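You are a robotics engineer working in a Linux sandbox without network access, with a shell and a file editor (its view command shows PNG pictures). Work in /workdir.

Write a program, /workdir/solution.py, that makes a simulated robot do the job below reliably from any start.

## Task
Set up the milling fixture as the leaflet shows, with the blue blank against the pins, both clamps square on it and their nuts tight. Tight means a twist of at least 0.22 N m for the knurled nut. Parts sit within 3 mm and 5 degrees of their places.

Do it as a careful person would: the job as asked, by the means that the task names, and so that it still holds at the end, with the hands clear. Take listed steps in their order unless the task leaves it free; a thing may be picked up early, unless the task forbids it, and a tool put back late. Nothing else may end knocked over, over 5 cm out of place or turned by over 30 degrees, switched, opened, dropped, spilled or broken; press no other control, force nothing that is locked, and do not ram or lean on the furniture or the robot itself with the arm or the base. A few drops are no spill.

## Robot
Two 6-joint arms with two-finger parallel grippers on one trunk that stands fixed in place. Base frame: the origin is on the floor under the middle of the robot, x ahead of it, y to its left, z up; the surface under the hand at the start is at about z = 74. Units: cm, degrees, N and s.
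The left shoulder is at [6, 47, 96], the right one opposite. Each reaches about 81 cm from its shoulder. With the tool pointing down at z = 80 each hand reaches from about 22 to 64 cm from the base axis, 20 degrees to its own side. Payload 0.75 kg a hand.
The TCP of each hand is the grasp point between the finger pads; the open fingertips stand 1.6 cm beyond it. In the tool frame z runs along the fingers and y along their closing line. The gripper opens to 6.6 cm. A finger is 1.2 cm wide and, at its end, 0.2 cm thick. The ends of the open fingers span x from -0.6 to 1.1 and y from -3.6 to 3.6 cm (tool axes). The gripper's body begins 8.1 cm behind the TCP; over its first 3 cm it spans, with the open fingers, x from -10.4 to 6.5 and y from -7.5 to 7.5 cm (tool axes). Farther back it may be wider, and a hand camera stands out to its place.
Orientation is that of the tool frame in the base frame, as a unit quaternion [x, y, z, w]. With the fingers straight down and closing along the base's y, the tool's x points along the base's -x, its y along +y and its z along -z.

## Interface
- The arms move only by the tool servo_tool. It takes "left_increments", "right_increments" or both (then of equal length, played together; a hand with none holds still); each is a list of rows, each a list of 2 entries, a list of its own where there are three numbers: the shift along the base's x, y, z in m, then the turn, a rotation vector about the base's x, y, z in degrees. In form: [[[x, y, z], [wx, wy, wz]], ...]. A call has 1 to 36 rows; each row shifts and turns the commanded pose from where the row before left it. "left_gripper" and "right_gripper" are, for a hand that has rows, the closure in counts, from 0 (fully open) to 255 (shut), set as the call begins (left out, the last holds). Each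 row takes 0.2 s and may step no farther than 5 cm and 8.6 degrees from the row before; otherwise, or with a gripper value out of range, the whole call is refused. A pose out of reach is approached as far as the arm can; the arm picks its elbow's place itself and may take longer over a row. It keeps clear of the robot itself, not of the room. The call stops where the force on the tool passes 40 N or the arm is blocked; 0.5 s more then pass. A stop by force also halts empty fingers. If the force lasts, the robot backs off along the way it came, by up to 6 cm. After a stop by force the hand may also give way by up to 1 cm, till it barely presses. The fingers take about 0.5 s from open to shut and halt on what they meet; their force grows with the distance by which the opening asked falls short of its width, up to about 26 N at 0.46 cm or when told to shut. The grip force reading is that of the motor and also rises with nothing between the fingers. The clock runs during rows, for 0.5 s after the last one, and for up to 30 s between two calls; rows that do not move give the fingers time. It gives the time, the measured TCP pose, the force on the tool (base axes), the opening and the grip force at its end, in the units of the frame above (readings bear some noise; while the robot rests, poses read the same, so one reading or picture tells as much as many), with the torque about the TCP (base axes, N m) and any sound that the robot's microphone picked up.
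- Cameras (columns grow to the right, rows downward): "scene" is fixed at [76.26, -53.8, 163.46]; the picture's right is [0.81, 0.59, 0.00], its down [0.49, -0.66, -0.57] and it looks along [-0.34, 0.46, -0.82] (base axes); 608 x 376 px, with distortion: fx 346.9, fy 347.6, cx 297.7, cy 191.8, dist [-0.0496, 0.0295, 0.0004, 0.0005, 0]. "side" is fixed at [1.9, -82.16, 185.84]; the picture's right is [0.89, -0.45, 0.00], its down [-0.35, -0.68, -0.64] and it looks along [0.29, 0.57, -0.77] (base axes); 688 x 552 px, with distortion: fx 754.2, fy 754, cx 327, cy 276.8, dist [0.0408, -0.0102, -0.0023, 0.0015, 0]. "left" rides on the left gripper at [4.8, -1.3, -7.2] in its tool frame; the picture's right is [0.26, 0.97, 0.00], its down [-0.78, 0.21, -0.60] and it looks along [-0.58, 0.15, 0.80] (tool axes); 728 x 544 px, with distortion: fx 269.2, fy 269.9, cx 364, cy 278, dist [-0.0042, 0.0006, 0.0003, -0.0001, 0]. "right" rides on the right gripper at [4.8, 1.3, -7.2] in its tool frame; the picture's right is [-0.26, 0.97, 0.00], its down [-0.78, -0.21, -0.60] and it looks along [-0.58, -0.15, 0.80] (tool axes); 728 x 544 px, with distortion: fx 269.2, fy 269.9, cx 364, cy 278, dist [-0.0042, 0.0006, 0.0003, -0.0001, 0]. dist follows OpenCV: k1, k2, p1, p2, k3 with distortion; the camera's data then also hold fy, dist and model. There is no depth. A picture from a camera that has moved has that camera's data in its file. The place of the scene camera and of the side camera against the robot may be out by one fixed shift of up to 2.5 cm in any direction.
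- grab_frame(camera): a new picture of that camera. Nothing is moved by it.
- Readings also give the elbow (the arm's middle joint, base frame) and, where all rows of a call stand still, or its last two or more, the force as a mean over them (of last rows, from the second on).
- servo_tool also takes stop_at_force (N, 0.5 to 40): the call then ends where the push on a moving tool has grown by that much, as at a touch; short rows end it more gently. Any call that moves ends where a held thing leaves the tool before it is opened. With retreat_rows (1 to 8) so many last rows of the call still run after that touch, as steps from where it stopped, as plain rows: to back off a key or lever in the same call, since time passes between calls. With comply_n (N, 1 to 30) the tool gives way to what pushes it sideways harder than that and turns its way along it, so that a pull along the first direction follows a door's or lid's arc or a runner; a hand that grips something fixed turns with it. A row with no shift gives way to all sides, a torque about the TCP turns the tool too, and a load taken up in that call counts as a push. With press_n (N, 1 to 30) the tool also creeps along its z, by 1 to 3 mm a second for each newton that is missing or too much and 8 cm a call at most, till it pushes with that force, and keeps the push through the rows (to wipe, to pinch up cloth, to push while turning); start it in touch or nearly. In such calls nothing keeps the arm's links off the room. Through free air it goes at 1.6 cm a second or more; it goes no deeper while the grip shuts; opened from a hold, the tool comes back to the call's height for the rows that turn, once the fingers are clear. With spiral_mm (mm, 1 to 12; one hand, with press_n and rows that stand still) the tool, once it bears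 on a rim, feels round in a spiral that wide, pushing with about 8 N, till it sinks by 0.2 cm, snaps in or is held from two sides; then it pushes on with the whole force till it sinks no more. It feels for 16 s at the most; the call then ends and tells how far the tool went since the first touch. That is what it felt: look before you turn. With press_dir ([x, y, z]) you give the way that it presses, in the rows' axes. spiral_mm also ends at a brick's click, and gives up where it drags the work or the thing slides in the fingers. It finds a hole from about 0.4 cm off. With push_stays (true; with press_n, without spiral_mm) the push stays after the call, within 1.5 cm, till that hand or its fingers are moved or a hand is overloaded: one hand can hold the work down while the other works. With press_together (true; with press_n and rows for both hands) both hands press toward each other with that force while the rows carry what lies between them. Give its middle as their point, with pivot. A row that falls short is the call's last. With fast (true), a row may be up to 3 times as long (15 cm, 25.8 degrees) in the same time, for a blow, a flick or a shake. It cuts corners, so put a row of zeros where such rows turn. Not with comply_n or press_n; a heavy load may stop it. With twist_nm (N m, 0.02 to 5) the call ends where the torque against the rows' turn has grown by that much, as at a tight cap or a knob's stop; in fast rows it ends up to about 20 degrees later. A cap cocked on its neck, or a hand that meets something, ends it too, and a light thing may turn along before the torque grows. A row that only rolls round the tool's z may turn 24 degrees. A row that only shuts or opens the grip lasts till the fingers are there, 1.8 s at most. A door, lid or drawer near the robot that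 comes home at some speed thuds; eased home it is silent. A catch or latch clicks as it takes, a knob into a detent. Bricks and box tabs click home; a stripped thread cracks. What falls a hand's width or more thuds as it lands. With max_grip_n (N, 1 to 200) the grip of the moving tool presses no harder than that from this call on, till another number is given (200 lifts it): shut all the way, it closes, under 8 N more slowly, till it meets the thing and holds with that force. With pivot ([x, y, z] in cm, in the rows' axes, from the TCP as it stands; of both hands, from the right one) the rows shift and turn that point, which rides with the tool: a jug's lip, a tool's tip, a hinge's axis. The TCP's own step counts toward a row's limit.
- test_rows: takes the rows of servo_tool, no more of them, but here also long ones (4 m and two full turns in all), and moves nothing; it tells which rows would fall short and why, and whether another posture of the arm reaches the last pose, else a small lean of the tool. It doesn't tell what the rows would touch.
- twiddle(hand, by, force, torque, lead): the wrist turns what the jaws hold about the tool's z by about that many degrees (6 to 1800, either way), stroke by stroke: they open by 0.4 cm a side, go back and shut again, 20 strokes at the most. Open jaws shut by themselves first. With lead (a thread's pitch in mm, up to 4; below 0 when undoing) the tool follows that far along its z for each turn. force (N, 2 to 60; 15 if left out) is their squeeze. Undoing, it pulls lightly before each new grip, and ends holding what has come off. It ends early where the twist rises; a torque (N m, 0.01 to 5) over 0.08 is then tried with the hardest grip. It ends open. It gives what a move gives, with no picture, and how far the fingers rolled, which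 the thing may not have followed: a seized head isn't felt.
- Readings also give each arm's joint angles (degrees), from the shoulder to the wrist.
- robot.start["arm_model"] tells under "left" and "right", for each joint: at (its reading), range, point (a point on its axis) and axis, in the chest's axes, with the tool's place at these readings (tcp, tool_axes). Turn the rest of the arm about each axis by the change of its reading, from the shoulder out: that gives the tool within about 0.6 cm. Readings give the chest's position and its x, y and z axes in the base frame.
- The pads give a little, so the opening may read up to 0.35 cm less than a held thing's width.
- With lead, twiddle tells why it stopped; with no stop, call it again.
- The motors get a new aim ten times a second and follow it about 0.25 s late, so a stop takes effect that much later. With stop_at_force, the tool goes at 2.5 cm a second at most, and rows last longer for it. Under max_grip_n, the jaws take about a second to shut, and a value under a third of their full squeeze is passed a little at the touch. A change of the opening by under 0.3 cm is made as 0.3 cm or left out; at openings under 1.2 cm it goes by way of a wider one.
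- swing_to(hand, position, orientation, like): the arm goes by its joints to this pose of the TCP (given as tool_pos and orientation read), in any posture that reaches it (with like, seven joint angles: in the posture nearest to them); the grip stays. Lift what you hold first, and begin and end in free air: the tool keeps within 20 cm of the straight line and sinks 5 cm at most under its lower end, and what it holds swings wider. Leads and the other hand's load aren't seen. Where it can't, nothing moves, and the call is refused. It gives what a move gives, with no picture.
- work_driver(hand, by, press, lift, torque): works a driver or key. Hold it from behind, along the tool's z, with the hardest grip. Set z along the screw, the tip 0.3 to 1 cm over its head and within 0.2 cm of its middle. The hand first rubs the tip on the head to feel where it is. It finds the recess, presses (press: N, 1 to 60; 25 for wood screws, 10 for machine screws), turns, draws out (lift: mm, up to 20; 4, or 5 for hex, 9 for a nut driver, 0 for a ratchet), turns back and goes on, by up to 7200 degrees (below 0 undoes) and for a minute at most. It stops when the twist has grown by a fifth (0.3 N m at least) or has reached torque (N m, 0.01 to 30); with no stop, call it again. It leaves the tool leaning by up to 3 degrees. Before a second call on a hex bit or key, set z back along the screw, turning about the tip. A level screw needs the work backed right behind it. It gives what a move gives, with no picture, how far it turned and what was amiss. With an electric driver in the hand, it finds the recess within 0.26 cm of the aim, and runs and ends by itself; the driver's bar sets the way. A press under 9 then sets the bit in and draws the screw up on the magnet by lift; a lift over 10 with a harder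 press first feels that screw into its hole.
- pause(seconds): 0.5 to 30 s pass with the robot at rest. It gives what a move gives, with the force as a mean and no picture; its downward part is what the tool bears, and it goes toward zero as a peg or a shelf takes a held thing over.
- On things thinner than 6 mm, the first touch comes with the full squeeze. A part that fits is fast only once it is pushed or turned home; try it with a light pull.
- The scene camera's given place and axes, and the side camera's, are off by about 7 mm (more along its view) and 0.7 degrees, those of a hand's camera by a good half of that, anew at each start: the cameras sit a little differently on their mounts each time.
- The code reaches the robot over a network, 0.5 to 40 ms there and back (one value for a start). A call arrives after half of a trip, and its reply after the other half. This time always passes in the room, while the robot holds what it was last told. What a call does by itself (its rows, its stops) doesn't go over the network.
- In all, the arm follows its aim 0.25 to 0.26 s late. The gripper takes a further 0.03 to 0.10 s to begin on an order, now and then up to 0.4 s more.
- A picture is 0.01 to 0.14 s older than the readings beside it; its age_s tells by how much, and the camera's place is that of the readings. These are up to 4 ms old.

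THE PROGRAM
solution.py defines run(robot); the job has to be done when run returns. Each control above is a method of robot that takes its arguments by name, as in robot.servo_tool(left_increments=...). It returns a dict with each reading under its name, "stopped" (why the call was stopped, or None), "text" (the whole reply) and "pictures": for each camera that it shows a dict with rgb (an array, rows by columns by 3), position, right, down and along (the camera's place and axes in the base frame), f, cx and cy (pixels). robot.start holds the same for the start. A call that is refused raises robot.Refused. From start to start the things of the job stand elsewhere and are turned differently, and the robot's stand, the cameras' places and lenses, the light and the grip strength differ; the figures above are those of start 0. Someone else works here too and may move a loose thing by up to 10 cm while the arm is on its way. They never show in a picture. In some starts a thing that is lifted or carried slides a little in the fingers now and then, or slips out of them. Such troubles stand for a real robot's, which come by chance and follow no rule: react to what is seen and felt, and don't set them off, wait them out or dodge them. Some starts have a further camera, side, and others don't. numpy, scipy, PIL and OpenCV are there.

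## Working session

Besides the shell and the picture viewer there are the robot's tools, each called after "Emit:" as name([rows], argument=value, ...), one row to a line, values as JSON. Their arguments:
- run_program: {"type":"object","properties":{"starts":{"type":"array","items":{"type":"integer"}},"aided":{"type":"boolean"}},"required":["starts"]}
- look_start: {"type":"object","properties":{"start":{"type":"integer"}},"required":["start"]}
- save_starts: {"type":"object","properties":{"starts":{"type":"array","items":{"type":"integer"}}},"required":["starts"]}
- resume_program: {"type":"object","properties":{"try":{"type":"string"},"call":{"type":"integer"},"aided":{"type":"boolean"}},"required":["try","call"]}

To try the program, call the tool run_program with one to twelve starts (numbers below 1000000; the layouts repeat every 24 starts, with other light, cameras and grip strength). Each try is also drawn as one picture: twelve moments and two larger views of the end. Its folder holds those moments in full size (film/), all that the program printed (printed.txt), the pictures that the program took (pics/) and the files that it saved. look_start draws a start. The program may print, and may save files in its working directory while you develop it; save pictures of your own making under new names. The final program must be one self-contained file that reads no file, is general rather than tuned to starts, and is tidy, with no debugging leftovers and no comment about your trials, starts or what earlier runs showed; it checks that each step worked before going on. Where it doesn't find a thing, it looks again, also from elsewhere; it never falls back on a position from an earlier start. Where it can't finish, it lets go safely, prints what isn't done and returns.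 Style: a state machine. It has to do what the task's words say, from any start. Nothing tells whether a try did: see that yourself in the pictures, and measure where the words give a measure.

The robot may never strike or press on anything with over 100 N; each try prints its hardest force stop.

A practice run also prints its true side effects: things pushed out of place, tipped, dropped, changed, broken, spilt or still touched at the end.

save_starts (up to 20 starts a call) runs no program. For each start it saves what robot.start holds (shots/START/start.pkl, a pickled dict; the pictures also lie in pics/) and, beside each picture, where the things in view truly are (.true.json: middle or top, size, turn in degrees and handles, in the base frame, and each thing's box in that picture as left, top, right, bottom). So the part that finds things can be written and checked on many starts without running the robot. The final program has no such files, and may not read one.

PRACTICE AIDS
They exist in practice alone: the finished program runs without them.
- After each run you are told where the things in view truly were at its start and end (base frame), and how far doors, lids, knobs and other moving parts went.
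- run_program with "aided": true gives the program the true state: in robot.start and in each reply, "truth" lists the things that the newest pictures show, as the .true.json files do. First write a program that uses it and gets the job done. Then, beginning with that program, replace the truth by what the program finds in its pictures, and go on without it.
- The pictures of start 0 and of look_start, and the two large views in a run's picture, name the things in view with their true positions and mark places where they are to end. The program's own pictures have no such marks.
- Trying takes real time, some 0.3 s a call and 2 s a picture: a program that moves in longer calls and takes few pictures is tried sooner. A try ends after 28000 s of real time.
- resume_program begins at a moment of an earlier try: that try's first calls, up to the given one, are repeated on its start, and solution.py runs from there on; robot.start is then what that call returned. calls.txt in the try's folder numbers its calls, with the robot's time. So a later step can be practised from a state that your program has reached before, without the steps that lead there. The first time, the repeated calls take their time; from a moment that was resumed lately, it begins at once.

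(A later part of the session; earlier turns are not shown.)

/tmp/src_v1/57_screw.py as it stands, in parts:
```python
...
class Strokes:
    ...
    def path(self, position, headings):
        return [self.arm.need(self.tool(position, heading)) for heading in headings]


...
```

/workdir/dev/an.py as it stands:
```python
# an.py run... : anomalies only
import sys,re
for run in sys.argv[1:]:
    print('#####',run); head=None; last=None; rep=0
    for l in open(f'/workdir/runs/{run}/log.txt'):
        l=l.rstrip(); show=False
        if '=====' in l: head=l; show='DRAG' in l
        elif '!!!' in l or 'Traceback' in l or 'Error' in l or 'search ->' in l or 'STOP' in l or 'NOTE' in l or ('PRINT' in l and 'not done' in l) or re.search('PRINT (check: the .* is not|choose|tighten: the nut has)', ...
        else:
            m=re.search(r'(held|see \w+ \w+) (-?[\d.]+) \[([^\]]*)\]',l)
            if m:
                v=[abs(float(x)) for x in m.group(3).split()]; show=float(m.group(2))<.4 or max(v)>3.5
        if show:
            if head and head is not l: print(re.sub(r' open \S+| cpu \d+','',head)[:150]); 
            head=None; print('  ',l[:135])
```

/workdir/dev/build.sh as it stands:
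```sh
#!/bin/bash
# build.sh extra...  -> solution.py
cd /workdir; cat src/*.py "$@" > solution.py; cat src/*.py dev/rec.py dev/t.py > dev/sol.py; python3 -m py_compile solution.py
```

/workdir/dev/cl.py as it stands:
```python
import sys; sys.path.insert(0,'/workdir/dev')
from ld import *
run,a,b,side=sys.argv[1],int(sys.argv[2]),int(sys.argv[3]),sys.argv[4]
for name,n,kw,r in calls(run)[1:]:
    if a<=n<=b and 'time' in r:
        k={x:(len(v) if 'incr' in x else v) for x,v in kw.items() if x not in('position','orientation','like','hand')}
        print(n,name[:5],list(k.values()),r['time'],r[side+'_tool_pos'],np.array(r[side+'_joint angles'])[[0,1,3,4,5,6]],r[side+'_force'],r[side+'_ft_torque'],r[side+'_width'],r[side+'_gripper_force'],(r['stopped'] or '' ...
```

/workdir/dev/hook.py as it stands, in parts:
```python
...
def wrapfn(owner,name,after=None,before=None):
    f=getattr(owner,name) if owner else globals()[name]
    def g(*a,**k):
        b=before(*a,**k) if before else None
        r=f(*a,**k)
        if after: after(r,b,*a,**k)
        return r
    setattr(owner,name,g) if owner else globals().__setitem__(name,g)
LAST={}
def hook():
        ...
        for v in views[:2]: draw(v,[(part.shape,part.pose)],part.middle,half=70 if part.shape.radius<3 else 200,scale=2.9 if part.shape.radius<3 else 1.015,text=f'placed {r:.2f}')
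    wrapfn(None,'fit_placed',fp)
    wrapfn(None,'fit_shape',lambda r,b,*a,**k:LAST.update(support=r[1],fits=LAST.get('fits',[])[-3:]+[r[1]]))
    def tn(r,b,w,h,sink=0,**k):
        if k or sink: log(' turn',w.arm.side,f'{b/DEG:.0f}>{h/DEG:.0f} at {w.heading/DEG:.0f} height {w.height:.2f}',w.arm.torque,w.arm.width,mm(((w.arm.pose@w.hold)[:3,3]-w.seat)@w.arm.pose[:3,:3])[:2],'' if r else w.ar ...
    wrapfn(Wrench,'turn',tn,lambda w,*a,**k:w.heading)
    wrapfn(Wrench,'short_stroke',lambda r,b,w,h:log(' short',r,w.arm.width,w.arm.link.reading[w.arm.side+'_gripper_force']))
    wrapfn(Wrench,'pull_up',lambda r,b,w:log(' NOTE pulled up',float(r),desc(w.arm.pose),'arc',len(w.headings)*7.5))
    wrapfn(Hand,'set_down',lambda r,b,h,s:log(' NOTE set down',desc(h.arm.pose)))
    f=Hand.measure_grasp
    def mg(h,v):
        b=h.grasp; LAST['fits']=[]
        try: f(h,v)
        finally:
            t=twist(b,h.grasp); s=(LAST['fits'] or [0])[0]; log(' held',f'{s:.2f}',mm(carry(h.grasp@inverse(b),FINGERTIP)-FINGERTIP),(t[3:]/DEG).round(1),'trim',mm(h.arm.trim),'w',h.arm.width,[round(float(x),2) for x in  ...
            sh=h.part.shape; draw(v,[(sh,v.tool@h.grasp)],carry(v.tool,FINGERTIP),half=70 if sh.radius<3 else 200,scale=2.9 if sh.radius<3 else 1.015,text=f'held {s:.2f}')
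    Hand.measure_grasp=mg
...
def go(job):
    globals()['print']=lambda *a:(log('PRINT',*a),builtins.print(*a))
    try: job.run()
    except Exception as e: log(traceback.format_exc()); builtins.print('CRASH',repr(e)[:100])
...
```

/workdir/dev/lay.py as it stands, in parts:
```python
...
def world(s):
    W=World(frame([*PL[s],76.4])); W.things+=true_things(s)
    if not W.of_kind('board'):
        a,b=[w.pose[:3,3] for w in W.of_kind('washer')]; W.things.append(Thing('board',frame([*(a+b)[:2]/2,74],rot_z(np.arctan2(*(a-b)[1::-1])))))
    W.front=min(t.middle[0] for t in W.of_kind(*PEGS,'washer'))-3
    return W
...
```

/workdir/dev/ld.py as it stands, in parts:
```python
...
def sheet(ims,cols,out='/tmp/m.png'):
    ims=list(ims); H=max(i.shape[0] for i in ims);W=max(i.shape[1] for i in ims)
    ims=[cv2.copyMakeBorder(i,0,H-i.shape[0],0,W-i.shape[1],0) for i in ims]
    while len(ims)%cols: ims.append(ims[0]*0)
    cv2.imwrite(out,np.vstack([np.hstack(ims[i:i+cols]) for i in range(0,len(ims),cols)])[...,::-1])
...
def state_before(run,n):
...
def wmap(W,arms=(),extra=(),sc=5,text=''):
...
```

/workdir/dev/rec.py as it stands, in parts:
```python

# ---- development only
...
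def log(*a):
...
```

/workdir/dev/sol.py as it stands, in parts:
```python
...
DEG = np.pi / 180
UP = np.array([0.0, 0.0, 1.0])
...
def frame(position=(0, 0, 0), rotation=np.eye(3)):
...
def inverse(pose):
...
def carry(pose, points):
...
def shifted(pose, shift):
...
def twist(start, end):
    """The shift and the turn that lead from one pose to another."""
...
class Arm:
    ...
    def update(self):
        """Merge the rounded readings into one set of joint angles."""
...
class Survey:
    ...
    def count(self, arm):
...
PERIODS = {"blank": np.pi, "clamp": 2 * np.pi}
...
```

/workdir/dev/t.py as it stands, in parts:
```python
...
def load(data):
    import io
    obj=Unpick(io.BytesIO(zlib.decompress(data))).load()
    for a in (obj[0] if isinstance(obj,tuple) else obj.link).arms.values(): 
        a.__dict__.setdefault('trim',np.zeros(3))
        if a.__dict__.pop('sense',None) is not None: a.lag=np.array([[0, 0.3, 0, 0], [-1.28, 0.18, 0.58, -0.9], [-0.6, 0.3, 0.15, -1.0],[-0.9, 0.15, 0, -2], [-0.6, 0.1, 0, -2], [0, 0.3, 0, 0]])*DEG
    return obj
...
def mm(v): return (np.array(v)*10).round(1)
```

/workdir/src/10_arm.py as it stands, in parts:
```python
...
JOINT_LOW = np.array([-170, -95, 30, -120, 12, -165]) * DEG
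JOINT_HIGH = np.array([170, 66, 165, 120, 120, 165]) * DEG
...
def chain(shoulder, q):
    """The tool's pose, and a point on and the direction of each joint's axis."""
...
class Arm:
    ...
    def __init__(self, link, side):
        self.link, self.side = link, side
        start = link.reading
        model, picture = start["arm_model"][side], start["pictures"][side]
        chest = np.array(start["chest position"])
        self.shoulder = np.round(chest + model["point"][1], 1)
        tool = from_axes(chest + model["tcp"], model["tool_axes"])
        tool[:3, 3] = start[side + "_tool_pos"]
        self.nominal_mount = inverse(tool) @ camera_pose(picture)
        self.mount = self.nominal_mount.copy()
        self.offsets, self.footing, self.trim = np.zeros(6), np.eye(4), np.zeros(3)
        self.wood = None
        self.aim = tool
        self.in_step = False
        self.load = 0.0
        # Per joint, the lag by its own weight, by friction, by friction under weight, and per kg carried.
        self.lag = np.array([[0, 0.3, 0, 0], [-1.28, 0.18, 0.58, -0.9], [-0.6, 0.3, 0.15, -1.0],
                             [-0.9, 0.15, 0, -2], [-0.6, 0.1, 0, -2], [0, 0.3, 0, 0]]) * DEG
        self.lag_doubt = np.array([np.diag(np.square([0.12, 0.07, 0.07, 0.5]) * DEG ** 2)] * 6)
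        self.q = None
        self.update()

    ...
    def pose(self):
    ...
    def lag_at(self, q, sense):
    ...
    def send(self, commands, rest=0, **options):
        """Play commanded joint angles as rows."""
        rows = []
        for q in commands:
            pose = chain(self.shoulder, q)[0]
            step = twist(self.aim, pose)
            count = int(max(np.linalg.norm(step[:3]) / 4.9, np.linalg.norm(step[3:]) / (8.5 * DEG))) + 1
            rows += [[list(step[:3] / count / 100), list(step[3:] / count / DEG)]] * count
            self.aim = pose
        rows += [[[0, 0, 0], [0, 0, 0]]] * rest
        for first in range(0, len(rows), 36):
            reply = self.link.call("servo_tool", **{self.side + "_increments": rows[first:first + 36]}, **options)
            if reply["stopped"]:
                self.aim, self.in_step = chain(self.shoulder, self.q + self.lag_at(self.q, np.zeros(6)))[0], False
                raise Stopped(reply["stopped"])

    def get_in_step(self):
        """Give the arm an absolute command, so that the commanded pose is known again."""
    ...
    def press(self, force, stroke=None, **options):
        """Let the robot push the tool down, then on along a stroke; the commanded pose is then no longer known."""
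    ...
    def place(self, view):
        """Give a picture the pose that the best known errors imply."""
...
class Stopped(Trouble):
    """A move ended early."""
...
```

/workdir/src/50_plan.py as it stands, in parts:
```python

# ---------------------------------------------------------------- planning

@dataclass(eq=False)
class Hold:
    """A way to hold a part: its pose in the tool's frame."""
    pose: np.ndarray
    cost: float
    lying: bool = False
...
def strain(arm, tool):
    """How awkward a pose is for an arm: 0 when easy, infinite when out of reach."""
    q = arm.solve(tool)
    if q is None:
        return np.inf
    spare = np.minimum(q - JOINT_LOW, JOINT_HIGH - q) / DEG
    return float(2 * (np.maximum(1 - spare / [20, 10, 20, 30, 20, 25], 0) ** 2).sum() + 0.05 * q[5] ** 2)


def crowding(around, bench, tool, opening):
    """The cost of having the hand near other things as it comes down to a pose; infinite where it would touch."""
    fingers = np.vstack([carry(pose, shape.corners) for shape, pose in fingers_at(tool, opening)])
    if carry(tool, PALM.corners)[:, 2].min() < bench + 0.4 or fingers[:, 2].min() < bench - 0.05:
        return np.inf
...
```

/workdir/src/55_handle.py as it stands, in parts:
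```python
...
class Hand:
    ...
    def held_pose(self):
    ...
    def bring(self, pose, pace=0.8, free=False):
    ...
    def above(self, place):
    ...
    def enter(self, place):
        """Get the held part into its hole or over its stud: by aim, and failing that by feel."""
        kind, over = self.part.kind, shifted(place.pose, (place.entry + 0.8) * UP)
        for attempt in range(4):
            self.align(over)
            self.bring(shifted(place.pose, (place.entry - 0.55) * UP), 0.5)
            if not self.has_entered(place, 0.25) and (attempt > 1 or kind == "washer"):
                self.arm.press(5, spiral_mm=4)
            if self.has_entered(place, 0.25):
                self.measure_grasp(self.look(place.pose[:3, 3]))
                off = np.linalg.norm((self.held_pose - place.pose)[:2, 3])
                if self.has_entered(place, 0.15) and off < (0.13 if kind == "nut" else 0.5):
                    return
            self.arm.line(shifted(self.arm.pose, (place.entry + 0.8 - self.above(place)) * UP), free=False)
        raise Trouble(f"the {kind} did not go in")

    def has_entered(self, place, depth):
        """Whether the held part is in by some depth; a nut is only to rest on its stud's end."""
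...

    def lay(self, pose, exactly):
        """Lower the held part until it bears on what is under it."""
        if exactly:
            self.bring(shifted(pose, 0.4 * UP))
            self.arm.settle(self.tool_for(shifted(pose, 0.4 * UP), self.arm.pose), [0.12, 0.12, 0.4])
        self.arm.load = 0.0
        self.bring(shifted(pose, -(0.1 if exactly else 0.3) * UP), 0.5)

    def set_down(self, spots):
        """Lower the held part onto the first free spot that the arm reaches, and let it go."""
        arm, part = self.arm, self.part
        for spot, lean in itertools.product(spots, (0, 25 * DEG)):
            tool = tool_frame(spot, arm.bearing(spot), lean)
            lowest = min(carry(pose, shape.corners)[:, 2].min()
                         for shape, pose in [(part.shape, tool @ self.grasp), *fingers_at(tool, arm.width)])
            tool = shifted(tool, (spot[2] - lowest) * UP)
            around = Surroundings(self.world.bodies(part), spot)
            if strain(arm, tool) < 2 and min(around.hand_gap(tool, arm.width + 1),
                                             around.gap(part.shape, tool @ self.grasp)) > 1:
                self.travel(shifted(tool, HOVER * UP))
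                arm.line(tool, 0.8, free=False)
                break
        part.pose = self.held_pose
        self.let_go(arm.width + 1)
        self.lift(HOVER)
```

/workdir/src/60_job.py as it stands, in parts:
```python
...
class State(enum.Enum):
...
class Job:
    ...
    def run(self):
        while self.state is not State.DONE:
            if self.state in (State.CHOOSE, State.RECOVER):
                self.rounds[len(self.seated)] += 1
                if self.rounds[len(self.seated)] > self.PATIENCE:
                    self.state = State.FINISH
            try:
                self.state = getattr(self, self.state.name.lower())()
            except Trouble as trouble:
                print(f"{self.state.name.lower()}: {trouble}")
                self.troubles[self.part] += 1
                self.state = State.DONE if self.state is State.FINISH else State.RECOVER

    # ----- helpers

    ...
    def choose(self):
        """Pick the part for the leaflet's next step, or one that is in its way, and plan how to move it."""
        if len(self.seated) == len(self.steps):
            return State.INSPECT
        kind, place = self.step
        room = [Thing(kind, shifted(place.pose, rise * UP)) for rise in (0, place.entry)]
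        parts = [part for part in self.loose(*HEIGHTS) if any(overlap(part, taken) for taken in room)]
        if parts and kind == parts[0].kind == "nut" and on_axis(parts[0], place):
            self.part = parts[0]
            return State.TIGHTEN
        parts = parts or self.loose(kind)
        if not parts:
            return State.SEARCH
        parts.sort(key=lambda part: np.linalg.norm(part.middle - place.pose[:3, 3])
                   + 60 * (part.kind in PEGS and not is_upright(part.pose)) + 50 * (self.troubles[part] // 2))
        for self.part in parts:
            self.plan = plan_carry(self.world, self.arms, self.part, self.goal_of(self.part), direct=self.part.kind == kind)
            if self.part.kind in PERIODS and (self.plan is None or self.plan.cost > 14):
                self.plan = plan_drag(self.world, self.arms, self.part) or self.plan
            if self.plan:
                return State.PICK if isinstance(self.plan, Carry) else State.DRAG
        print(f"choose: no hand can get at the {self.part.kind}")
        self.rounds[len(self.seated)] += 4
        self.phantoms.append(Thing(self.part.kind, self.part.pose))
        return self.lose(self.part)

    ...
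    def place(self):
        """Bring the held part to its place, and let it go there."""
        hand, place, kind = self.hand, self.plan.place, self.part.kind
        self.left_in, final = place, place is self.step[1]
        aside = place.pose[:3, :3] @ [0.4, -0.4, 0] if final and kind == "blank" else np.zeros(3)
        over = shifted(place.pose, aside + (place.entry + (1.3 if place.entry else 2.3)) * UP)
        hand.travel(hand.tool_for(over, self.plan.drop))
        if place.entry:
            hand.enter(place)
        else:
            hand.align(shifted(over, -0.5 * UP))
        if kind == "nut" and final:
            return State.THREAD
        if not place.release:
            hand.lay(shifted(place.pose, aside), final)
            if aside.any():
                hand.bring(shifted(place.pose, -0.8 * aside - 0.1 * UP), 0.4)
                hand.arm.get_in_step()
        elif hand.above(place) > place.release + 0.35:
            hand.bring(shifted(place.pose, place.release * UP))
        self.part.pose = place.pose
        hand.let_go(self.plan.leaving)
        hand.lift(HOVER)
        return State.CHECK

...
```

```bash
cd /workdir; cat > /tmp/e.py <<'E'
def sub(path,a,b):
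    s=open('/workdir/src/'+path).read(); assert s.count(a)==1,(path,s.count(a),a); open('/workdir/src/'+path,'w').write(s.replace(a,b))
E
python3 - <<'E'
exec(open('/tmp/e.py').read())
sub('10_arm.py','''            if reply["stopped"]:
                self.aim, self.in_step = chain(self.shoulder, self.q + self.lag_at(self.q, np.zeros(6)))[0], False
                raise Stopped(reply["stopped"])
''','''            reason = reply["stopped"] or next((text for name, text in reply.items() if "out of reach" in name), None)
            if reason:
                self.in_step = False
                raise Stopped(reason)
''')
sub('10_arm.py','''        self.in_step = False
        self.load = 0.0
''','''        self.in_step = False
        self.load = 0.0
        self.failed = []
''')
sub('50_plan.py','''    spare = np.minimum(q - JOINT_LOW, JOINT_HIGH - q) / DEG
    return float(2 * (np.maximum(1 - spare / [20, 10, 20, 30, 20, 25], 0) ** 2).sum() + 0.05 * q[5] ** 2)
''','''    spare = np.minimum(q - JOINT_LOW, JOINT_HIGH - q) / DEG
    over_deck = carry(chain(arm.shoulder, q)[0], [-3, 0, -8]) @ DECK_NORMAL - DECK_DISTANCE
    if over_deck < 0:
        return np.inf
    limits = 2 * (np.maximum(1 - np.r_[spare, over_deck] / [20, 10, 20, 30, 20, 25, 2], 0) ** 2).sum()
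    failures = sum(np.all(np.abs(twist(other, tool)) < np.repeat([1.5, 12 * DEG], 3)) for other in arm.failed)
    return float(limits + 0.05 * q[5] ** 2 + 3 * failures)
''')
sub('50_plan.py','''# ---------------------------------------------------------------- planning

''','''# ---------------------------------------------------------------- planning

# The gripper keeps clear of the robot's deck on the far side of this plane.
DECK_NORMAL, DECK_DISTANCE = np.array([0.866, 0, 0.5]), 65.0


''')
sub('50_plan.py','''    """How awkward a pose is for an arm: 0 when easy, infinite when out of reach."""''','''    """How awkward a pose is for an arm: 0 when easy, more where it has failed before, infinite when out of reach."""''')
sub('55_handle.py','''                if self.has_entered(place, 0.15) and off < (0.13 if kind == "nut" else 0.5):
                    return
''','''                if off < 0.13 if kind == "nut" else off < 0.5 and self.has_entered(place, 0.15) and self.sinks(place):
                    return
''')
sub('55_handle.py','''    def lay(self, pose, exactly):''','''    def sinks(self, place):
        """Lower a part that has entered to the height at which it is let go; tells whether it gets there."""
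        low = place.release + 0.35 if place.release else place.entry
        if self.above(place) > low:
            self.bring(shifted(place.pose, place.release * UP))
        if self.above(place) > low:
            self.arm.press(5, spiral_mm=3)
        return self.above(place) <= low

    def lay(self, pose, exactly):''')
sub('55_handle.py','''    def set_down(self, spots):''','''    def push_home(self, place):
        """Slide the held blank along the side pins until the end pin holds it back."""
        for beyond in (1.0, 1.9):
            aim = place.pose @ frame([-0.32, beyond, -0.1])
            self.bring(aim, 0.5)
            if carry(inverse(aim), self.held_pose[:3, 3])[1] < -0.5:
                break
        self.arm.get_in_step()

    def set_down(self, spots):''')
sub('60_job.py','''[0.4, -0.4, 0] if final''','''[0.4, -0.6, 0] if final''')
sub('60_job.py','''            if aside.any():
                hand.bring(shifted(place.pose, -0.8 * aside - 0.1 * UP), 0.4)
                hand.arm.get_in_step()
        elif hand.above(place) > place.release + 0.35:
            hand.bring(shifted(place.pose, place.release * UP))
''','''        if aside.any():
            hand.push_home(place)
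''')
sub('60_job.py','''            if self.part.kind in PERIODS and (self.plan is None or self.plan.cost > 14):
''','''            draggable = self.part.kind in PERIODS and self.part.pose[2, 3] < self.world.bench + 0.8
            if draggable and (self.plan is None or self.plan.cost > 14):
''')
sub('60_job.py','''                self.troubles[self.part] += 1
''','''                self.troubles[self.part] += 1
                if self.state in (State.PICK, State.PLACE):
                    self.plan.arm.failed.append(self.plan.pick if self.state is State.PICK else self.plan.drop)
''')
E
grep -n "def send" -B1 -A18 src/10_arm.py; grep -n "def grip" -A3 src/10_arm.py
```

```text
133-
134:    def send(self, commands, rest=0, **options):
135-        """Play commanded joint angles as rows."""
136-        rows = []
137-        for q in commands:
138-            pose = chain(self.shoulder, q)[0]
139-            step = twist(self.aim, pose)
140-            count = int(max(np.linalg.norm(step[:3]) / 4.9, np.linalg.norm(step[3:]) / (8.5 * DEG))) + 1
141-            rows += [[list(step[:3] / count / 100), list(step[3:] / count / DEG)]] * count
142-            self.aim = pose
143-        rows += [[[0, 0, 0], [0, 0, 0]]] * rest
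144-        for first in range(0, len(rows), 36):
145-            reply = self.link.call("servo_tool", **{self.side + "_increments": rows[first:first + 36]}, **options)
146-            reason = reply["stopped"] or next((text for name, text in reply.items() if "out of reach" in name), None)
147-            if reason:
148-                self.in_step = False
149-                raise Stopped(reason)
150-
151-    def get_in_step(self):
152-        """Give the arm an absolute command, so that the commanded pose is known again."""
210:    def grip(self, opening):
211-        self.send([], rest=1, **self.opened(opening))
212-
213-    def press(self, force, stroke=None, **options):
```

```bash
cd /workdir; bash dev/build.sh dev/rec.py dev/t.py; cd dev; python3 dry.py 013_start{1,3,8} 2>&1 | cut -c1-300; cd ..; python3 - <<'E'
s=open('dev/hook.py').read()
s=s.replace("globals()['print']=lambda *a:(log('PRINT',*a),builtins.print(*a))","globals()['print']=lambda *a:(log('PRINT',*a),a[0].startswith('not done') and not LAST.get('told') and (LAST.update(told=1),builtins.print(*a)))")
s=s.replace("    wrapfn(Hand,'set_down'","    wrapfn(Hand,'push_home',lambda r,b,h,p:log(' NOTE pushed home',mm((h.held_pose-p.pose)[:3,3])))\n    wrapfn(Hand,'set_down'")
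open('dev/hook.py','w').write(s)
E
bash dev/build.sh dev/rec.py dev/t.py dev/hook.py
```

```text
Traceback (most recent call last):
  File "/workdir/dev/dry.py", line 42, in <module>
    for r in sys.argv[1:]: dry(r)
                           ~~~^^^
  File "/workdir/dev/dry.py", line 40, in dry
    t0=time.time(); job.run(); Job.choose=ch
                    ~~~~~~~^^
  File "/workdir/solution.py", line 1805, in run
    self.state = getattr(self, self.state.name.lower())()
                 ~~~~~~~~~~~~~~~~~~~~~~~~~~~~~~~~~~~~~~^^
  File "/workdir/dev/dry.py", line 34, in choose
    r=ch(j)
  File "/workdir/solution.py", line 1905, in choose
    self.plan = plan_carry(self.world, self.arms, self.part, self.goal_of(self.part), direct=self.part.kind == kind)
                ~~~~~~~~~~^^^^^^^^^^^^^^^^^^^^^^^^^^^^^^^^^^^^^^^^^^^^^^^^^^^^^^^^^^^^^^^^^^^^^^^^^^^^^^^^^^^^^^^^^^
  File "/workdir/solution.py", line 1425, in plan_carry
    firsts = [(0, *held)] if held else ranked(start, arms)
                                       ~~~~~~^^^^^^^^^^^^^
  File "/workdir/solution.py", line 1376, in ranked
    ways = [(stance.best(arm, hold)[0] + hold.cost, arm, hold) for arm in arms for hold in holds_of(stance.kind)]
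             ~~~~~~~~~~~^^^^^^^^^^^
  File "/workdir/solution.py", line 1359, in best
    for cost, tool in sorted(((strain(arm, tool), tool) for tool in tools), key=lambda pair: pair[0]):
                      ~~~~~~^^^^^^^^^^^^^^^^^^^^^^^^^^^^^^^^^^^^^^^^^^^^^^^^^^^^^^^^^^^^^^^^^^^^^^^^^
  File "/workdir/solution.py", line 1359, in <genexpr>
    for cost, tool in sorted(((strain(arm, tool), tool) for tool in tools), key=lambda pair: pair[0]):
                               ~~~~~~^^^^^^^^^^^
  File "/workdir/solution.py", line 1329, in strain
    failures = sum(np.all(np.abs(twist(other, tool)) < np.repeat([1.5, 12 * DEG], 3)) for other in arm.failed)
                                                                                                   ^^^^^^^^^^
AttributeError: 'Arm' object has no attribute 'failed'. Did you mean: 'raised'?
```

```bash
cd /workdir; sed -i "s/a.__dict__.setdefault('trim',np.zeros(3))/a.__dict__.setdefault('trim',np.zeros(3)); a.__dict__.setdefault('failed',[])/" dev/t.py; bash dev/build.sh dev/rec.py dev/t.py; cd dev; python3 dry.py 013_start{1,3,8} 2>&1 | tail -5 | cut -c1-300; cd ..; bash dev/build.sh dev/rec.py dev/t.py dev/hook.py
```

```text
013_start1 8s sim 693 buL25 buL30 buL45 piL18 piL25 piL40 poL40(6) poL30(10)>h poR-50 drag6(1) blR35(6) clR10(6)>f clL45 clR40 waR40 waR35 nuR40 [l98] nuR25 [r112]
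013_start3 8s sim 657 buL0 buL0 buL0 piL0 piL0 piL0(9)>f piL40 poL10 poL10 blR10(4)>f blL0 clR18(4)>f clL0 clR0(4)>f clL10 waL40(4) waR35 nuR45 [l308] nuR30 [l308]
013_start8 7s sim 616 buL18 buL0 buL0 piL0 piL0 piL0 poL0 poL18 drag9(3) blR35(5)>f blL0 clL40 clR0(4)>f clL10 waL40 waR40 nuR45 [l308] nuR30 [l308]
```

Emit:
run_program(starts=[36,37,38,39,40,41,42,43])

```text
start 36: the program ran to its end; ended at 1051 s after 620 calls; force stops 0; side effects: none; picture: runs/026_start36/film.png
truly, at the start (base frame, cm): rest button middle [65.2, 24.7, 75.3], turned 128.0 degrees; rest button middle [64.7, 28.6, 75.3], turned -72.0 degrees; rest button middle [33.1, 49.6, 75.3], turned 116.0 degrees; locating pin middle [45.0, 46.1, 75.8], turned 52.0 degrees; locating pin middle [57.1, 39.2, 75.8], turned 141.0 degrees; locating pin middle [43.9, 31.2, 76.6], turned -92.0 degrees; heel post middle [62.4, 5.4, 75.9], turned 120.0 degrees; heel post middle [30.4, 23.7, 75.9], turned -152.0 degrees; blued blank middle [62.3, -18.5, 74.6], turned -71.0 degrees; strap clamp middle [43.6, -6.5, 74.6], turned 75.0 degrees; thick washer middle [35.7, -16.5, 75.9], turned -92.0 degrees; strap clamp middle [50.4, -18.4, 74.6], turned -117.0 degrees; thick washer middle [35.5, -22.5, 75.9], turned -92.0 degrees; knurled nut middle [34.7, -29.5, 74.8], turned 158.0 degrees; knurled nut middle [41.2, -29.7, 74.8], turned -139.0 degrees; washer board middle [35.6, -19.5, 75.0], turned -92.0 degrees
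truly, at the end (base frame, cm): rest button middle [44.0, 14.0, 76.3], turned 134.0 degrees; rest button middle [42.0, 10.0, 76.3], turned -103.0 degrees; rest button middle [44.0, 6.0, 76.3], turned 104.0 degrees; locating pin middle [40.0, 4.0, 76.8], turned 15.0 degrees; locating pin middle [40.0, 16.0, 76.8], turned 45.0 degrees; locating pin middle [42.0, 18.0, 76.8], turned -135.0 degrees; heel post middle [50.0, 14.0, 76.9], turned 61.0 degrees; heel post middle [50.0, 6.0, 76.9], turned 165.0 degrees; blued blank middle [42.6, 9.8, 78.2], turned -90.0 degrees; strap clamp middle [47.1, 13.9, 79.4], turned -90.0 degrees; thick washer middle [46.0, 14.0, 80.2], turned -32.0 degrees; strap clamp middle [47.2, 6.0, 79.4], turned -88.0 degrees; thick washer middle [46.0, 5.9, 80.2], turned -46.0 degrees; knurled nut middle [46.0, 6.0, 81.2], turned 178.0 degrees; knurled nut middle [46.0, 14.0, 81.2], turned 124.0 degrees; pin stand middle [44.1, 35.7, 75.1], turned -92.0 degrees

start 37: the program ran to its end; ended at 1022 s after 645 calls; force stops 0; side effects: none; picture: runs/026_start37/film.png
truly, at the start (base frame, cm): rest button middle [53.7, 24.4, 75.3], turned 143.0 degrees; rest button middle [54.4, 43.0, 75.3], turned 53.0 degrees; rest button middle [59.8, 36.5, 75.3], turned 162.0 degrees; locating pin middle [28.9, 43.0, 75.8], turned 142.0 degrees; locating pin middle [44.7, 27.5, 75.8], turned -120.0 degrees; locating pin middle [33.9, 24.3, 75.8], turned -54.0 degrees; heel post middle [30.7, 31.3, 75.9], turned 81.0 degrees; heel post middle [29.4, 20.9, 75.9], turned 118.0 degrees; blued blank middle [55.1, -22.0, 74.6], turned 168.0 degrees; strap clamp middle [42.8, -5.3, 74.6], turned -66.0 degrees; thick washer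 middle [31.4, -16.6, 75.9], turned -78.0 degrees; strap clamp middle [52.5, -14.3, 74.6], turned -112.0 degrees; thick washer middle [32.6, -22.5, 75.9], turned -78.0 degrees; knurled nut middle [48.1, -34.9, 74.8], turned 51.0 degrees; knurled nut middle [54.4, -33.1, 74.8], turned -51.0 degrees; washer board middle [32.0, -19.5, 75.0], turned -78.0 degrees
truly, at the end (base frame, cm): rest button middle [44.0, 14.0, 76.3], turned -159.0 degrees; rest button middle [44.0, 6.0, 76.3], turned 44.0 degrees; rest button middle [42.0, 10.0, 76.3], turned 131.0 degrees; locating pin middle [40.0, 4.0, 76.8], turned -165.0 degrees; locating pin middle [42.0, 18.0, 76.8], turned -135.0 degrees; locating pin middle [40.0, 16.0, 76.8], turned -114.0 degrees; heel post middle [50.0, 6.0, 76.9], turned 170.0 degrees; heel post middle [50.0, 14.0, 76.9], turned 119.0 degrees; blued blank middle [42.6, 9.8, 78.2], turned -90.0 degrees; strap clamp middle [47.1, 14.0, 79.4], turned -89.0 degrees; thick washer middle [46.0, 14.0, 80.2], turned -17.0 degrees; strap clamp middle [47.0, 6.0, 79.4], turned -89.0 degrees; thick washer middle [46.0, 5.9, 80.2], turned -19.0 degrees; knurled nut middle [46.0, 6.0, 81.2], turned 2.0 degrees; knurled nut middle [46.0, 14.0, 81.2], turned -122.0 degrees; pin stand middle [44.0, 37.0, 75.1], turned -90.0 degrees

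start 38: the program ran to its end; ended at 1108 s after 728 calls; force stops 0; side effects: none; picture: runs/026_start38/film.png
truly, at the start (base frame, cm): rest button middle [30.1, -6.4, 75.3], turned 98.0 degrees; rest button middle [35.1, 16.7, 75.3], turned -174.0 degrees; rest button middle [69.0, 26.3, 75.3], turned 180.0 degrees; locating pin middle [67.1, 12.4, 75.8], turned 57.0 degrees; locating pin middle [58.1, 10.2, 75.8], turned 37.0 degrees; locating pin middle [36.6, 8.3, 75.8], turned -13.0 degrees; heel post middle [47.5, 32.2, 75.9], turned -3.0 degrees; heel post middle [49.0, 10.2, 75.9], turned 7.0 degrees; blued blank middle [62.9, -28.8, 74.6], turned -48.0 degrees; strap clamp middle [35.7, -18.4, 74.6], turned 33.0 degrees; thick washer middle [47.8, -26.1, 75.9], turned -93.0 degrees; strap clamp middle [62.0, -15.6, 74.6], turned -6.0 degrees; thick washer middle [47.5, -32.1, 75.9], turned -93.0 degrees; knurled nut middle [47.7, -44.6, 74.8], turned -117.0 degrees; knurled nut middle [60.5, -44.5, 74.8], turned -174.0 degrees; pin stand middle [49.0, 22.0, 75.1], turned -90.0 degrees
truly, at the end (base frame, cm): rest button middle [49.0, -1.0, 76.3], turned 108.0 degrees; rest button middle [47.0, -5.0, 76.3], turned -108.0 degrees; rest button middle [49.0, -9.0, 76.3], turned -165.0 degrees; locating pin middle [45.0, -11.0, 76.8], turned 26.0 degrees; locating pin middle [45.0, 1.0, 76.8], turned 83.0 degrees; locating pin middle [47.0, 3.0, 76.8], turned -15.0 degrees; heel post middle [55.0, -9.0, 76.9], turned -78.0 degrees; heel post middle [55.0, -1.0, 76.9], turned 19.0 degrees; blued blank middle [47.7, -5.2, 78.2], turned 90.0 degrees; strap clamp middle [52.0, -1.0, 79.4], turned -88.0 degrees; thick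 washer middle [51.0, -1.1, 80.2], turned -76.0 degrees; strap clamp middle [52.1, -9.0, 79.4], turned -89.0 degrees; thick washer middle [51.0, -9.1, 80.2], turned -107.0 degrees; knurled nut middle [51.0, -1.0, 81.2], turned -84.0 degrees; knurled nut middle [51.0, -9.0, 81.2], turned -171.0 degrees; washer board middle [47.7, -29.1, 75.0], turned -93.0 degrees

start 39: the program ran to its end; ended at 390 s after 256 calls; force stops 0; side effects: none; picture: runs/026_start39/film.png
truly, at the start (base frame, cm): rest button middle [31.7, 1.4, 75.3], turned -172.0 degrees; rest button middle [54.2, 2.8, 75.3], turned -40.0 degrees; rest button middle [44.1, 13.3, 75.3], turned 22.0 degrees; locating pin middle [55.2, 29.8, 75.8], turned -98.0 degrees; locating pin middle [55.4, 14.3, 75.8], turned 55.0 degrees; locating pin middle [34.9, 21.1, 76.6], turned -107.0 degrees; heel post middle [55.5, 9.9, 75.9], turned 33.0 degrees; heel post middle [38.1, 12.1, 75.9], turned -49.0 degrees; blued blank middle [68.8, -35.9, 74.6], turned 53.0 degrees; strap clamp middle [58.1, -12.0, 74.6], turned 0.0 degrees; thick washer middle [41.3, -22.0, 75.9], turned -93.0 degrees; strap clamp middle [53.6, -19.6, 74.6], turned -84.0 degrees; thick washer middle [41.1, -28.0, 75.9], turned -93.0 degrees; knurled nut middle [33.7, -32.3, 74.8], turned -118.0 degrees; knurled nut middle [53.9, -36.4, 74.8], turned -83.0 degrees; pin stand middle [36.3, 25.4, 75.1], turned -107.0 degrees
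truly, at the end (base frame, cm): rest button middle [44.0, -1.0, 76.3], turned 145.0 degrees; rest button middle [57.6, -2.4, 74.7], turned 33.0 degrees; rest button middle [42.0, -5.0, 76.3], turned -15.0 degrees; locating pin middle [55.2, 29.8, 75.8], turned -98.0 degrees; locating pin middle [55.4, 14.3, 75.8], turned 55.0 degrees; locating pin middle [34.9, 21.1, 76.6], turned -107.0 degrees; heel post middle [55.5, 9.9, 75.9], turned 33.0 degrees; heel post middle [38.1, 12.1, 75.9], turned -49.0 degrees; blued blank middle [68.8, -35.9, 74.6], turned 53.0 degrees; strap clamp middle [58.1, -12.0, 74.6], turned 0.0 degrees; thick washer middle [41.3, -22.0, 75.9], turned -93.0 degrees; strap clamp middle [53.6, -19.6, 74.6], turned -84.0 degrees; thick washer middle [41.1, -28.0, 75.9], turned -93.0 degrees; knurled nut middle [33.7, -32.3, 74.8], turned -118.0 degrees; knurled nut middle [53.9, -36.4, 74.8], turned -83.0 degrees; pin stand middle [36.3, 25.4, 75.1], turned -107.0 degrees
not done: a button is not in its place

start 40: the program ran to its end; ended at 451 s after 311 calls; force stops 0; side effects: none; picture: runs/026_start40/film.png
truly, at the start (base frame, cm): rest button middle [62.8, 20.8, 75.3], turned -160.0 degrees; rest button middle [61.9, 8.2, 75.3], turned 47.0 degrees; rest button middle [33.3, 17.8, 75.3], turned -34.0 degrees; locating pin middle [37.9, 43.7, 76.6], turned -115.0 degrees; locating pin middle [26.7, 45.3, 74.7], turned -112.0 degrees; locating pin middle [38.3, 23.6, 75.8], turned 33.0 degrees; heel post middle [35.5, 27.3, 75.9], turned 41.0 degrees; heel post middle [28.3, 3.9, 75.9], turned 51.0 degrees; blued blank middle [60.0, -13.4, 74.6], turned 89.0 degrees; strap clamp middle [43.4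, -9.0, 74.6], turned 66.0 degrees; thick washer middle [31.8, -9.8, 75.9], turned -96.0 degrees; strap clamp middle [45.8, -19.8, 74.6], turned -100.0 degrees; thick washer middle [31.2, -15.8, 75.9], turned -96.0 degrees; knurled nut middle [42.7, -28.5, 74.8], turned -56.0 degrees; knurled nut middle [52.3, -28.2, 74.8], turned -40.0 degrees; washer board middle [31.5, -12.8, 75.0], turned -96.0 degrees
truly, at the end (base frame, cm): rest button middle [44.0, 6.0, 76.3], turned -165.0 degrees; rest button middle [42.0, 10.0, 76.3], turned 91.0 degrees; rest button middle [44.0, 14.0, 76.3], turned -12.0 degrees; locating pin middle [40.0, 16.0, 76.8], turned 141.0 degrees; locating pin middle [29.3, 5.9, 74.7], turned 44.0 degrees; locating pin middle [42.0, 18.0, 76.8], turned 93.0 degrees; heel post middle [35.5, 27.3, 75.9], turned 41.0 degrees; heel post middle [28.3, 3.9, 75.9], turned 51.0 degrees; blued blank middle [60.0, -13.4, 74.6], turned 89.0 degrees; strap clamp middle [43.4, -9.0, 74.6], turned 66.0 degrees; thick washer middle [31.8, -9.8, 75.9], turned -96.0 degrees; strap clamp middle [45.8, -19.8, 74.6], turned -100.0 degrees; thick washer middle [31.2, -15.8, 75.9], turned -96.0 degrees; knurled nut middle [42.7, -28.5, 74.8], turned -56.0 degrees; knurled nut middle [52.3, -28.2, 74.8], turned -40.0 degrees; pin stand middle [36.1, 39.6, 75.1], turned -115.0 degrees
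not done: a pin is not in its place

start 41: the program ran to its end; ended at 1125 s after 696 calls; force stops 0; side effects: none; picture: runs/026_start41/film.png
truly, at the start (base frame, cm): rest button middle [60.7, 11.8, 75.3], turned -177.0 degrees; rest button middle [60.5, 16.7, 75.3], turned -64.0 degrees; rest button middle [66.6, 18.3, 75.3], turned -3.0 degrees; locating pin middle [44.7, 44.4, 75.8], turned -172.0 degrees; locating pin middle [37.7, 35.9, 75.8], turned 124.0 degrees; locating pin middle [39.8, 21.9, 75.8], turned 63.0 degrees; heel post middle [32.7, 14.5, 75.9], turned -63.0 degrees; heel post middle [32.4, 11.0, 75.9], turned 126.0 degrees; blued blank middle [63.7, -22.8, 74.6], turned -103.0 degrees; strap clamp middle [61.7, -6.2, 74.6], turned 150.0 degrees; thick washer middle [36.3, -15.2, 75.9], turned -76.0 degrees; strap clamp middle [51.3, -18.0, 74.6], turned -92.0 degrees; thick washer middle [37.7, -21.0, 75.9], turned -76.0 degrees; knurled nut middle [38.5, -33.9, 74.8], turned 161.0 degrees; knurled nut middle [56.1, -38.4, 74.8], turned -8.0 degrees; washer board middle [37.0, -18.1, 75.0], turned -76.0 degrees
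truly, at the end (base frame, cm): rest button middle [49.0, 9.0, 76.3], turned -177.0 degrees; rest button middle [47.0, 5.0, 76.3], turned -98.0 degrees; rest button middle [49.0, 1.0, 76.3], turned 4.0 degrees; locating pin middle [45.0, -1.0, 76.8], turned 100.0 degrees; locating pin middle [45.0, 11.0, 76.8], turned 33.0 degrees; locating pin middle [47.0, 13.0, 76.8], turned 45.0 degrees; heel post middle [55.0, 1.0, 76.9], turned -81.0 degrees; heel post middle [55.0, 9.0, 76.9], turned -163.0 degrees; blued blank middle [47.7, 4.9, 78.2], turned -90.0 degrees; strap clamp middle [52.2, 8.9, 79.4], turned -90.0 degrees; thick washer middle [50.9, 9.0, 80.2], turned -2.0 degrees; strap clamp middle [52.3, 0.9, 79.4], turned -89.0 degrees; thick washer middle [51.0, 1.0, 80.2], turned 166.0 degrees; knurled nut middle [51.0, 9.0, 81.2], turned 20.0 degrees; knurled nut middle [51.0, 1.0, 81.2], turned 2.0 degrees; pin stand middle [49.0, 32.0, 75.1], turned -90.0 degrees

start 42: the program ran to its end; ended at 1042 s after 639 calls; force stops 0; side effects: none; picture: runs/026_start42/film.png
truly, at the start (base frame, cm): rest button middle [33.0, 8.4, 75.3], turned -64.0 degrees; rest button middle [60.2, 23.1, 75.3], turned -134.0 degrees; rest button middle [28.0, -9.4, 75.3], turned -84.0 degrees; locating pin middle [33.9, 32.1, 75.8], turned -160.0 degrees; locating pin middle [46.6, 15.6, 76.6], turned -92.0 degrees; locating pin middle [46.4, 11.1, 76.6], turned -92.0 degrees; heel post middle [59.1, 13.2, 75.9], turned 78.0 degrees; heel post middle [59.0, -6.4, 75.9], turned 100.0 degrees; blued blank middle [62.5, -44.2, 74.6], turned 158.0 degrees; strap clamp middle [41.3, -27.7, 74.6], turned 173.0 degrees; thick washer middle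 [32.2, -26.8, 75.9], turned -92.0 degrees; strap clamp middle [50.6, -32.3, 74.6], turned -59.0 degrees; thick washer middle [32.0, -32.8, 75.9], turned -92.0 degrees; knurled nut middle [31.0, -46.7, 74.8], turned -66.0 degrees; knurled nut middle [47.3, -53.0, 74.8], turned 135.0 degrees; washer board middle [32.1, -29.8, 75.0], turned -92.0 degrees
truly, at the end (base frame, cm): rest button middle [44.0, -6.0, 76.3], turned -96.0 degrees; rest button middle [42.0, -10.0, 76.3], turned 165.0 degrees; rest button middle [44.0, -14.0, 76.3], turned 165.0 degrees; locating pin middle [40.0, -16.0, 76.8], turned 97.0 degrees; locating pin middle [40.0, -4.0, 76.8], turned -165.0 degrees; locating pin middle [42.0, -2.0, 76.8], turned -95.0 degrees; heel post middle [50.0, -14.0, 76.9], turned 3.0 degrees; heel post middle [50.0, -6.0, 76.9], turned 53.0 degrees; blued blank middle [42.7, -10.2, 78.2], turned -91.0 degrees; strap clamp middle [47.0, -6.1, 79.4], turned -90.0 degrees; thick washer middle [46.0, -6.0, 80.2], turned -136.0 degrees; strap clamp middle [47.1, -14.1, 79.4], turned -90.0 degrees; thick washer middle [46.0, -14.0, 80.2], turned -122.0 degrees; knurled nut middle [46.0, -6.0, 81.2], turned -172.0 degrees; knurled nut middle [46.0, -14.0, 81.2], turned 133.0 degrees; washer board middle [32.1, -29.8, 75.0], turned -92.0 degrees

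start 43: the program ran to its end; ended at 409 s after 295 calls; force stops 0; side effects: none; picture: runs/026_start43/film.png
truly, at the start (base frame, cm): rest button middle [37.8, 5.8, 75.3], turned -32.0 degrees; rest button middle [31.7, -2.6, 75.3], turned -89.0 degrees; rest button middle [42.0, 14.6, 75.3], turned 7.0 degrees; locating pin middle [65.1, 30.9, 75.8], turned 53.0 degrees; locating pin middle [52.8, 38.1, 75.8], turned -31.0 degrees; locating pin middle [49.0, 22.5, 76.6], turned -90.0 degrees; heel post middle [59.5, 21.3, 75.9], turned -156.0 degrees; heel post middle [40.8, 38.2, 75.9], turned 178.0 degrees; blued blank middle [70.1, -27.6, 74.6], turned -50.0 degrees; strap clamp middle [54.6, -19.0, 74.6], turned 84.0 degrees; thick washer middle [36.7, -23.6, 75.9], turned -59.0 degrees; strap clamp middle [54.4, -24.8, 74.6], turned -86.0 degrees; thick washer middle [39.8, -28.7, 75.9], turned -59.0 degrees; knurled nut middle [48.8, -33.1, 74.8], turned 23.0 degrees; knurled nut middle [60.0, -29.8, 74.8], turned 2.0 degrees; washer board middle [38.3, -26.1, 75.0], turned -59.0 degrees
truly, at the end (base frame, cm): rest button middle [49.0, 4.0, 76.3], turned -6.0 degrees; rest button middle [49.0, -4.0, 76.3], turned -135.0 degrees; rest button middle [47.0, 0.0, 76.3], turned 29.0 degrees; locating pin middle [45.0, 6.0, 76.8], turned 83.0 degrees; locating pin middle [45.0, -6.0, 76.8], turned -122.0 degrees; locating pin middle [47.0, 8.0, 76.8], turned -106.0 degrees; heel post middle [55.0, 4.0, 76.9], turned -167.0 degrees; heel post middle [40.8, 38.2, 75.9], turned 178.0 degrees; blued blank middle [70.1, -27.6, 74.6], turned -50.0 degrees; strap clamp middle [54.6, -19.0, 74.6], turned 84.0 degrees; thick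 washer middle [36.7, -23.6, 75.9], turned -59.0 degrees; strap clamp middle [54.4, -24.8, 74.6], turned -86.0 degrees; thick washer middle [39.8, -28.7, 75.9], turned -59.0 degrees; knurled nut middle [48.8, -33.1, 74.8], turned 23.0 degrees; knurled nut middle [60.0, -29.8, 74.8], turned 2.0 degrees; washer board middle [38.3, -26.1, 75.0], turned -59.0 degrees
not done: a post is not in its place
```

```bash
cd /workdir; python3 dev/an.py 026_start39 026_start40 026_start43 | awk '!seen[substr($0,index($0,"]"))]++' | cut -c1-200
```

```text
##### 026_start39
[56 77] ===== 0 button [53.96  2.94 75.29] left cost 4.5 pick [53.75  3.   77.26] h-15 l30 drop [43.58 -0.78 78.62] h-30 l30 
   [58 99]  see PICK button 0.04 [ 2.4 -7.  -0.2] 0.0 trim [0. 0. 0.]
   [64 108] search -> CHOOSE [44.79 -4.88 76.32] [('button', 43.8, 13.4, 75.3), ('button', 31.5, 1.4, 75.3), ('button', 57.4, -2.3, 74.6)]
[64 108] ===== 0 button [31.47  1.43 75.31] right cost 1.1 pick [31.57  1.6  77.18] h60 l10 drop [43.97 -0.83 78.5 ] h15 l10 
   [72 126]  held 0.37 [-0.4 -0.3 -0.3] [-0.1  2.4  0. ] trim [ 0.1 -0.2 -0.1] w 1.25 [0.36]
[79 133] ===== 1 button [43.81 13.39 75.29] left cost 1.2 pick [43.85 13.38 77.22] h-15 l18 drop [41.81 -4.93 78.58] h-60 l18 
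   [94 157] PRINT choose: no hand can get at the button
   [101 172] search -> CHOOSE [44.79 -4.88 76.32] [('button', 57.3, -2.2, 74.7)]
   [132 213] search -> CHOOSE [44.79 -4.88 76.32] [('button', 57.3, -2.2, 74.6)]
   [163 257] search -> CHOOSE [44.79 -4.88 76.32] [('button', 57.4, -2.2, 74.6)]
   [256 389] PRINT not done: a button is not in its place
   [256 389] PRINT not done: a pin is not in its place
   [256 389] PRINT not done: a post is not in its place
   [256 389] PRINT not done: a blank is not in its place
   [256 389] PRINT not done: a clamp is not in its place
   [256 389] PRINT not done: a washer is not in its place
   [256 389] PRINT not done: a nut is not in its place
##### 026_start40
[115 178] ===== 4 pin [38.55 43.49 76.56] left cost 1.8 pick [38.93 43.49 78.07] h-0 l0 drop [40.4  15.48 78.71] h-105 l0 
   [154 227] search -> CHOOSE [45.47  9.82 76.36] [('pin', 27.1, 44.8, 74.7)]
[154 227] ===== 5 pin [27.1  44.81 74.72] left cost 9.7 pick [26.89 44.91 75.76] h-23 l0 drop [33.79  1.59 75.7 ] h-23 l0 RELAY
   [156 236]  see PICK pin 0.50 [ 1.2  3.6 -1.1] 0.5 trim [0. 0. 0.]
[170 255] ===== 5 pin [33.92  1.56 74.74] left cost 1.8 pick [32.83  2.01 76.01] h-22 l40 drop [39.22  4.18 78.37] h165 l-50 
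   [176 266] !!! TROUBLE place stopped in row 4 (left hand): the held thing left the tool; the commanded pose is now the measured one
   [185 278] search -> CHOOSE [45.47  9.82 76.36] [('pin', 29.8, 5.8, 74.7)]
   [185 278] PRINT choose: no hand can get at the pin
   [311 451] search -> CHOOSE [45.47  9.82 76.36] [('pin', 29.8, 5.7, 74.7)]
##### 026_start43
[89 136] ===== 2 button [31.56 -2.95 75.3 ] right cost 1.2 pick [31.57 -2.91 77.23] h75 l18 drop [48.9  -4.38 78.6 ] h30 l18 
   [102 158]  held 0.34 [-0.1 -0.   0.6] [ 0.  -1.7 -0. ] trim [ 0.4 -0.2  0.2] w 1.22 [0.41]
[106 162] ===== 3 pin [49.04 22.11 76.65] left cost 1.1 pick [49.22 22.01 78.3 ] h-30 l10 drop [47.09  7.47 78.83] h-45 l10 
   [114 178]  held 0.37 [-0.3 -0.2  1.1] [-0.1  0.9  0. ] trim [ 0.1 -0.3 -0.2] w 1.26 [0.37]
   [118 182]  held 0.39 [ 0.3 -0.1 -0.5] [-0.1  0.   0. ] trim [0.3 0.2 0. ] w 1.26 [0.39]
   [121 184]  held 0.37 [0. 0. 0.] [-0.   1.2  0. ] trim [ 0.4  0.  -0.2] w 1.26 [0.37]
[171 243] ===== 6 post [59.52 20.76 76.01] left cost 1.1 pick [59.19 20.67 77.68] h15 l35 drop [54.58  3.57 78.94] h-0 l35 
   [217 296] !!! TROUBLE search no post is to be seen
```

```bash
cd /workdir; sed -n '/^\[170 255/,/no hand/p' runs/026_start40/log.txt | cut -c1-200; python3 dev/cl.py 026_start40 170 178 left | cut -c1-250; head -1 runs/026_start43/log.txt; cat > dev/t31.py <<'E'
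import sys; sys.path.insert(0,'/workdir/dev')
from ld import *
ims=[]
for run,n in (('026_start39',101),('026_start40',186),('026_start43',190)):
    job=state_before(run,n); ims.append(wmap(job.world,job.arms,text=run,sc=4))
for run in ('026_start39','026_start40','026_start43'):
    ims.append(cv2.resize(cv2.imread(glob.glob(f'/workdir/runs/{run}/pics/000_scene.png')[0])[...,::-1],(520,322)))
sheet(ims,3)
E
python3 dev/t31.py
```

```text
[170 255]  see CHECK pin 0.47 [-0.8  0.7  0.9] 0.2 trim [0. 0. 0.]
[170 255] ===== 5 pin [33.92  1.56 74.74] left cost 1.8 open 2.8/2.5 pick [32.83  2.01 76.01] h-22 l40 drop [39.22  4.18 78.37] h165 l-50  cpu 0
[172 260]  see PICK pin 0.65 [ 0.4 -0.4 -0.4] -0.1 trim [0. 0. 0.]
[174 263]  took [-0.8  0.9  0.4] w 1.26
[176 266] !!! TROUBLE place stopped in row 4 (left hand): the held thing left the tool; the commanded pose is now the measured one
[176 266] PRINT place: stopped in row 4 (left hand): the held thing left the tool; the commanded pose is now the measured one
[179 269] recover -> SEARCH
[185 278] search -> CHOOSE [45.47  9.82 76.36] [('pin', 29.8, 5.8, 74.7)]
[185 278] PRINT choose: no hand can get at the pin
171 servo [19, 147] 260.1 [33.67, 3.06, 78.97] [ 68.8  36.7 100.9 -66.2  33.  102.2] [-1.3, 4.2, 3.1] [0.01, 0.05, 0.01] 2.75 0.1  []
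173 servo [6] 262.2 [33.86, 3.02, 75.94] [ 68.6  41.1 100.2 -71.8  31.4 108.3] [-0.8, 3.0, 2.6] [0.07, -0.02, 0.05] 2.75 0.0  []
174 servo [1, 255] 263.1 [33.95, 3.0, 75.91] [ 68.6  41.3 100.  -72.1  31.6 108.8] [-0.4, 2.6, 1.7] [0.0, 0.01, -0.05] 1.26 22.4  []
175 servo [4] 264.4 [33.93, 3.11, 79.1] [ 68.6  36.7 100.7 -66.2  33.1 102. ] [1.3, -3.9, -3.3] [-0.04, 0.01, -0.01] 1.26 21.9  []
176 servo [32] 265.8 [33.74, 3.15, 87.05] [ 68.6  26.5  99.5 -51.6  38.9  84.2] [0.1, 0.3, -2.7] [-0.04, -0.01, -0.03] 0.0 16.8 stopped in row 4 (left hand): the held thing left the tool;  []
177 swing [] 266.6 [33.76, 3.16, 87.1] [ 68.6  26.5  99.4 -51.4  39.1  84. ] [-0.5, 1.3, -0.4] [-0.03, 0.02, -0.06] 0.0 17.0  []
178 servo [1, 158] 267.5 [33.75, 3.2, 87.13] [ 68.6  26.5  99.4 -51.4  39.2  84. ] [0.5, 1.7, -0.8] [-0.03, -0.01, -0.03] 2.52 0.1  []
[56 76] survey -> CHOOSE [49.9  -0.4  76.34] [('leaflet', 83.4, 9.1, 87.2), ('stand', 49.1, 26.6, 75.0), ('board', 38.0, -26.5, 74.7), ('blank', 69.9, -28.3, 74.5), ('clamp', 54.4, -19.4, 74.6), ('clamp', 54.1, -25.3, 74.6), ('nut', 48.5, -33.5, 74.7), ('nut', 59.7, -30.2, 74.8), ('washer', 36.5, -23.9, 76.0), ('washer', 39.6, -29.1, 75.8), ('post', 59.5, 20.8, 76.0), ('button', 42.0, 14.2, 75.3), ('button', 31.6, -2.9, 75.3), ('button', 37.8, 5.4, 75.3), ('pin', 49.0, 22.1, 76.7), ('pin', 53.0, 37.6, 75.8), ('pin', 65.2, 30.3, 75.8)]
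```

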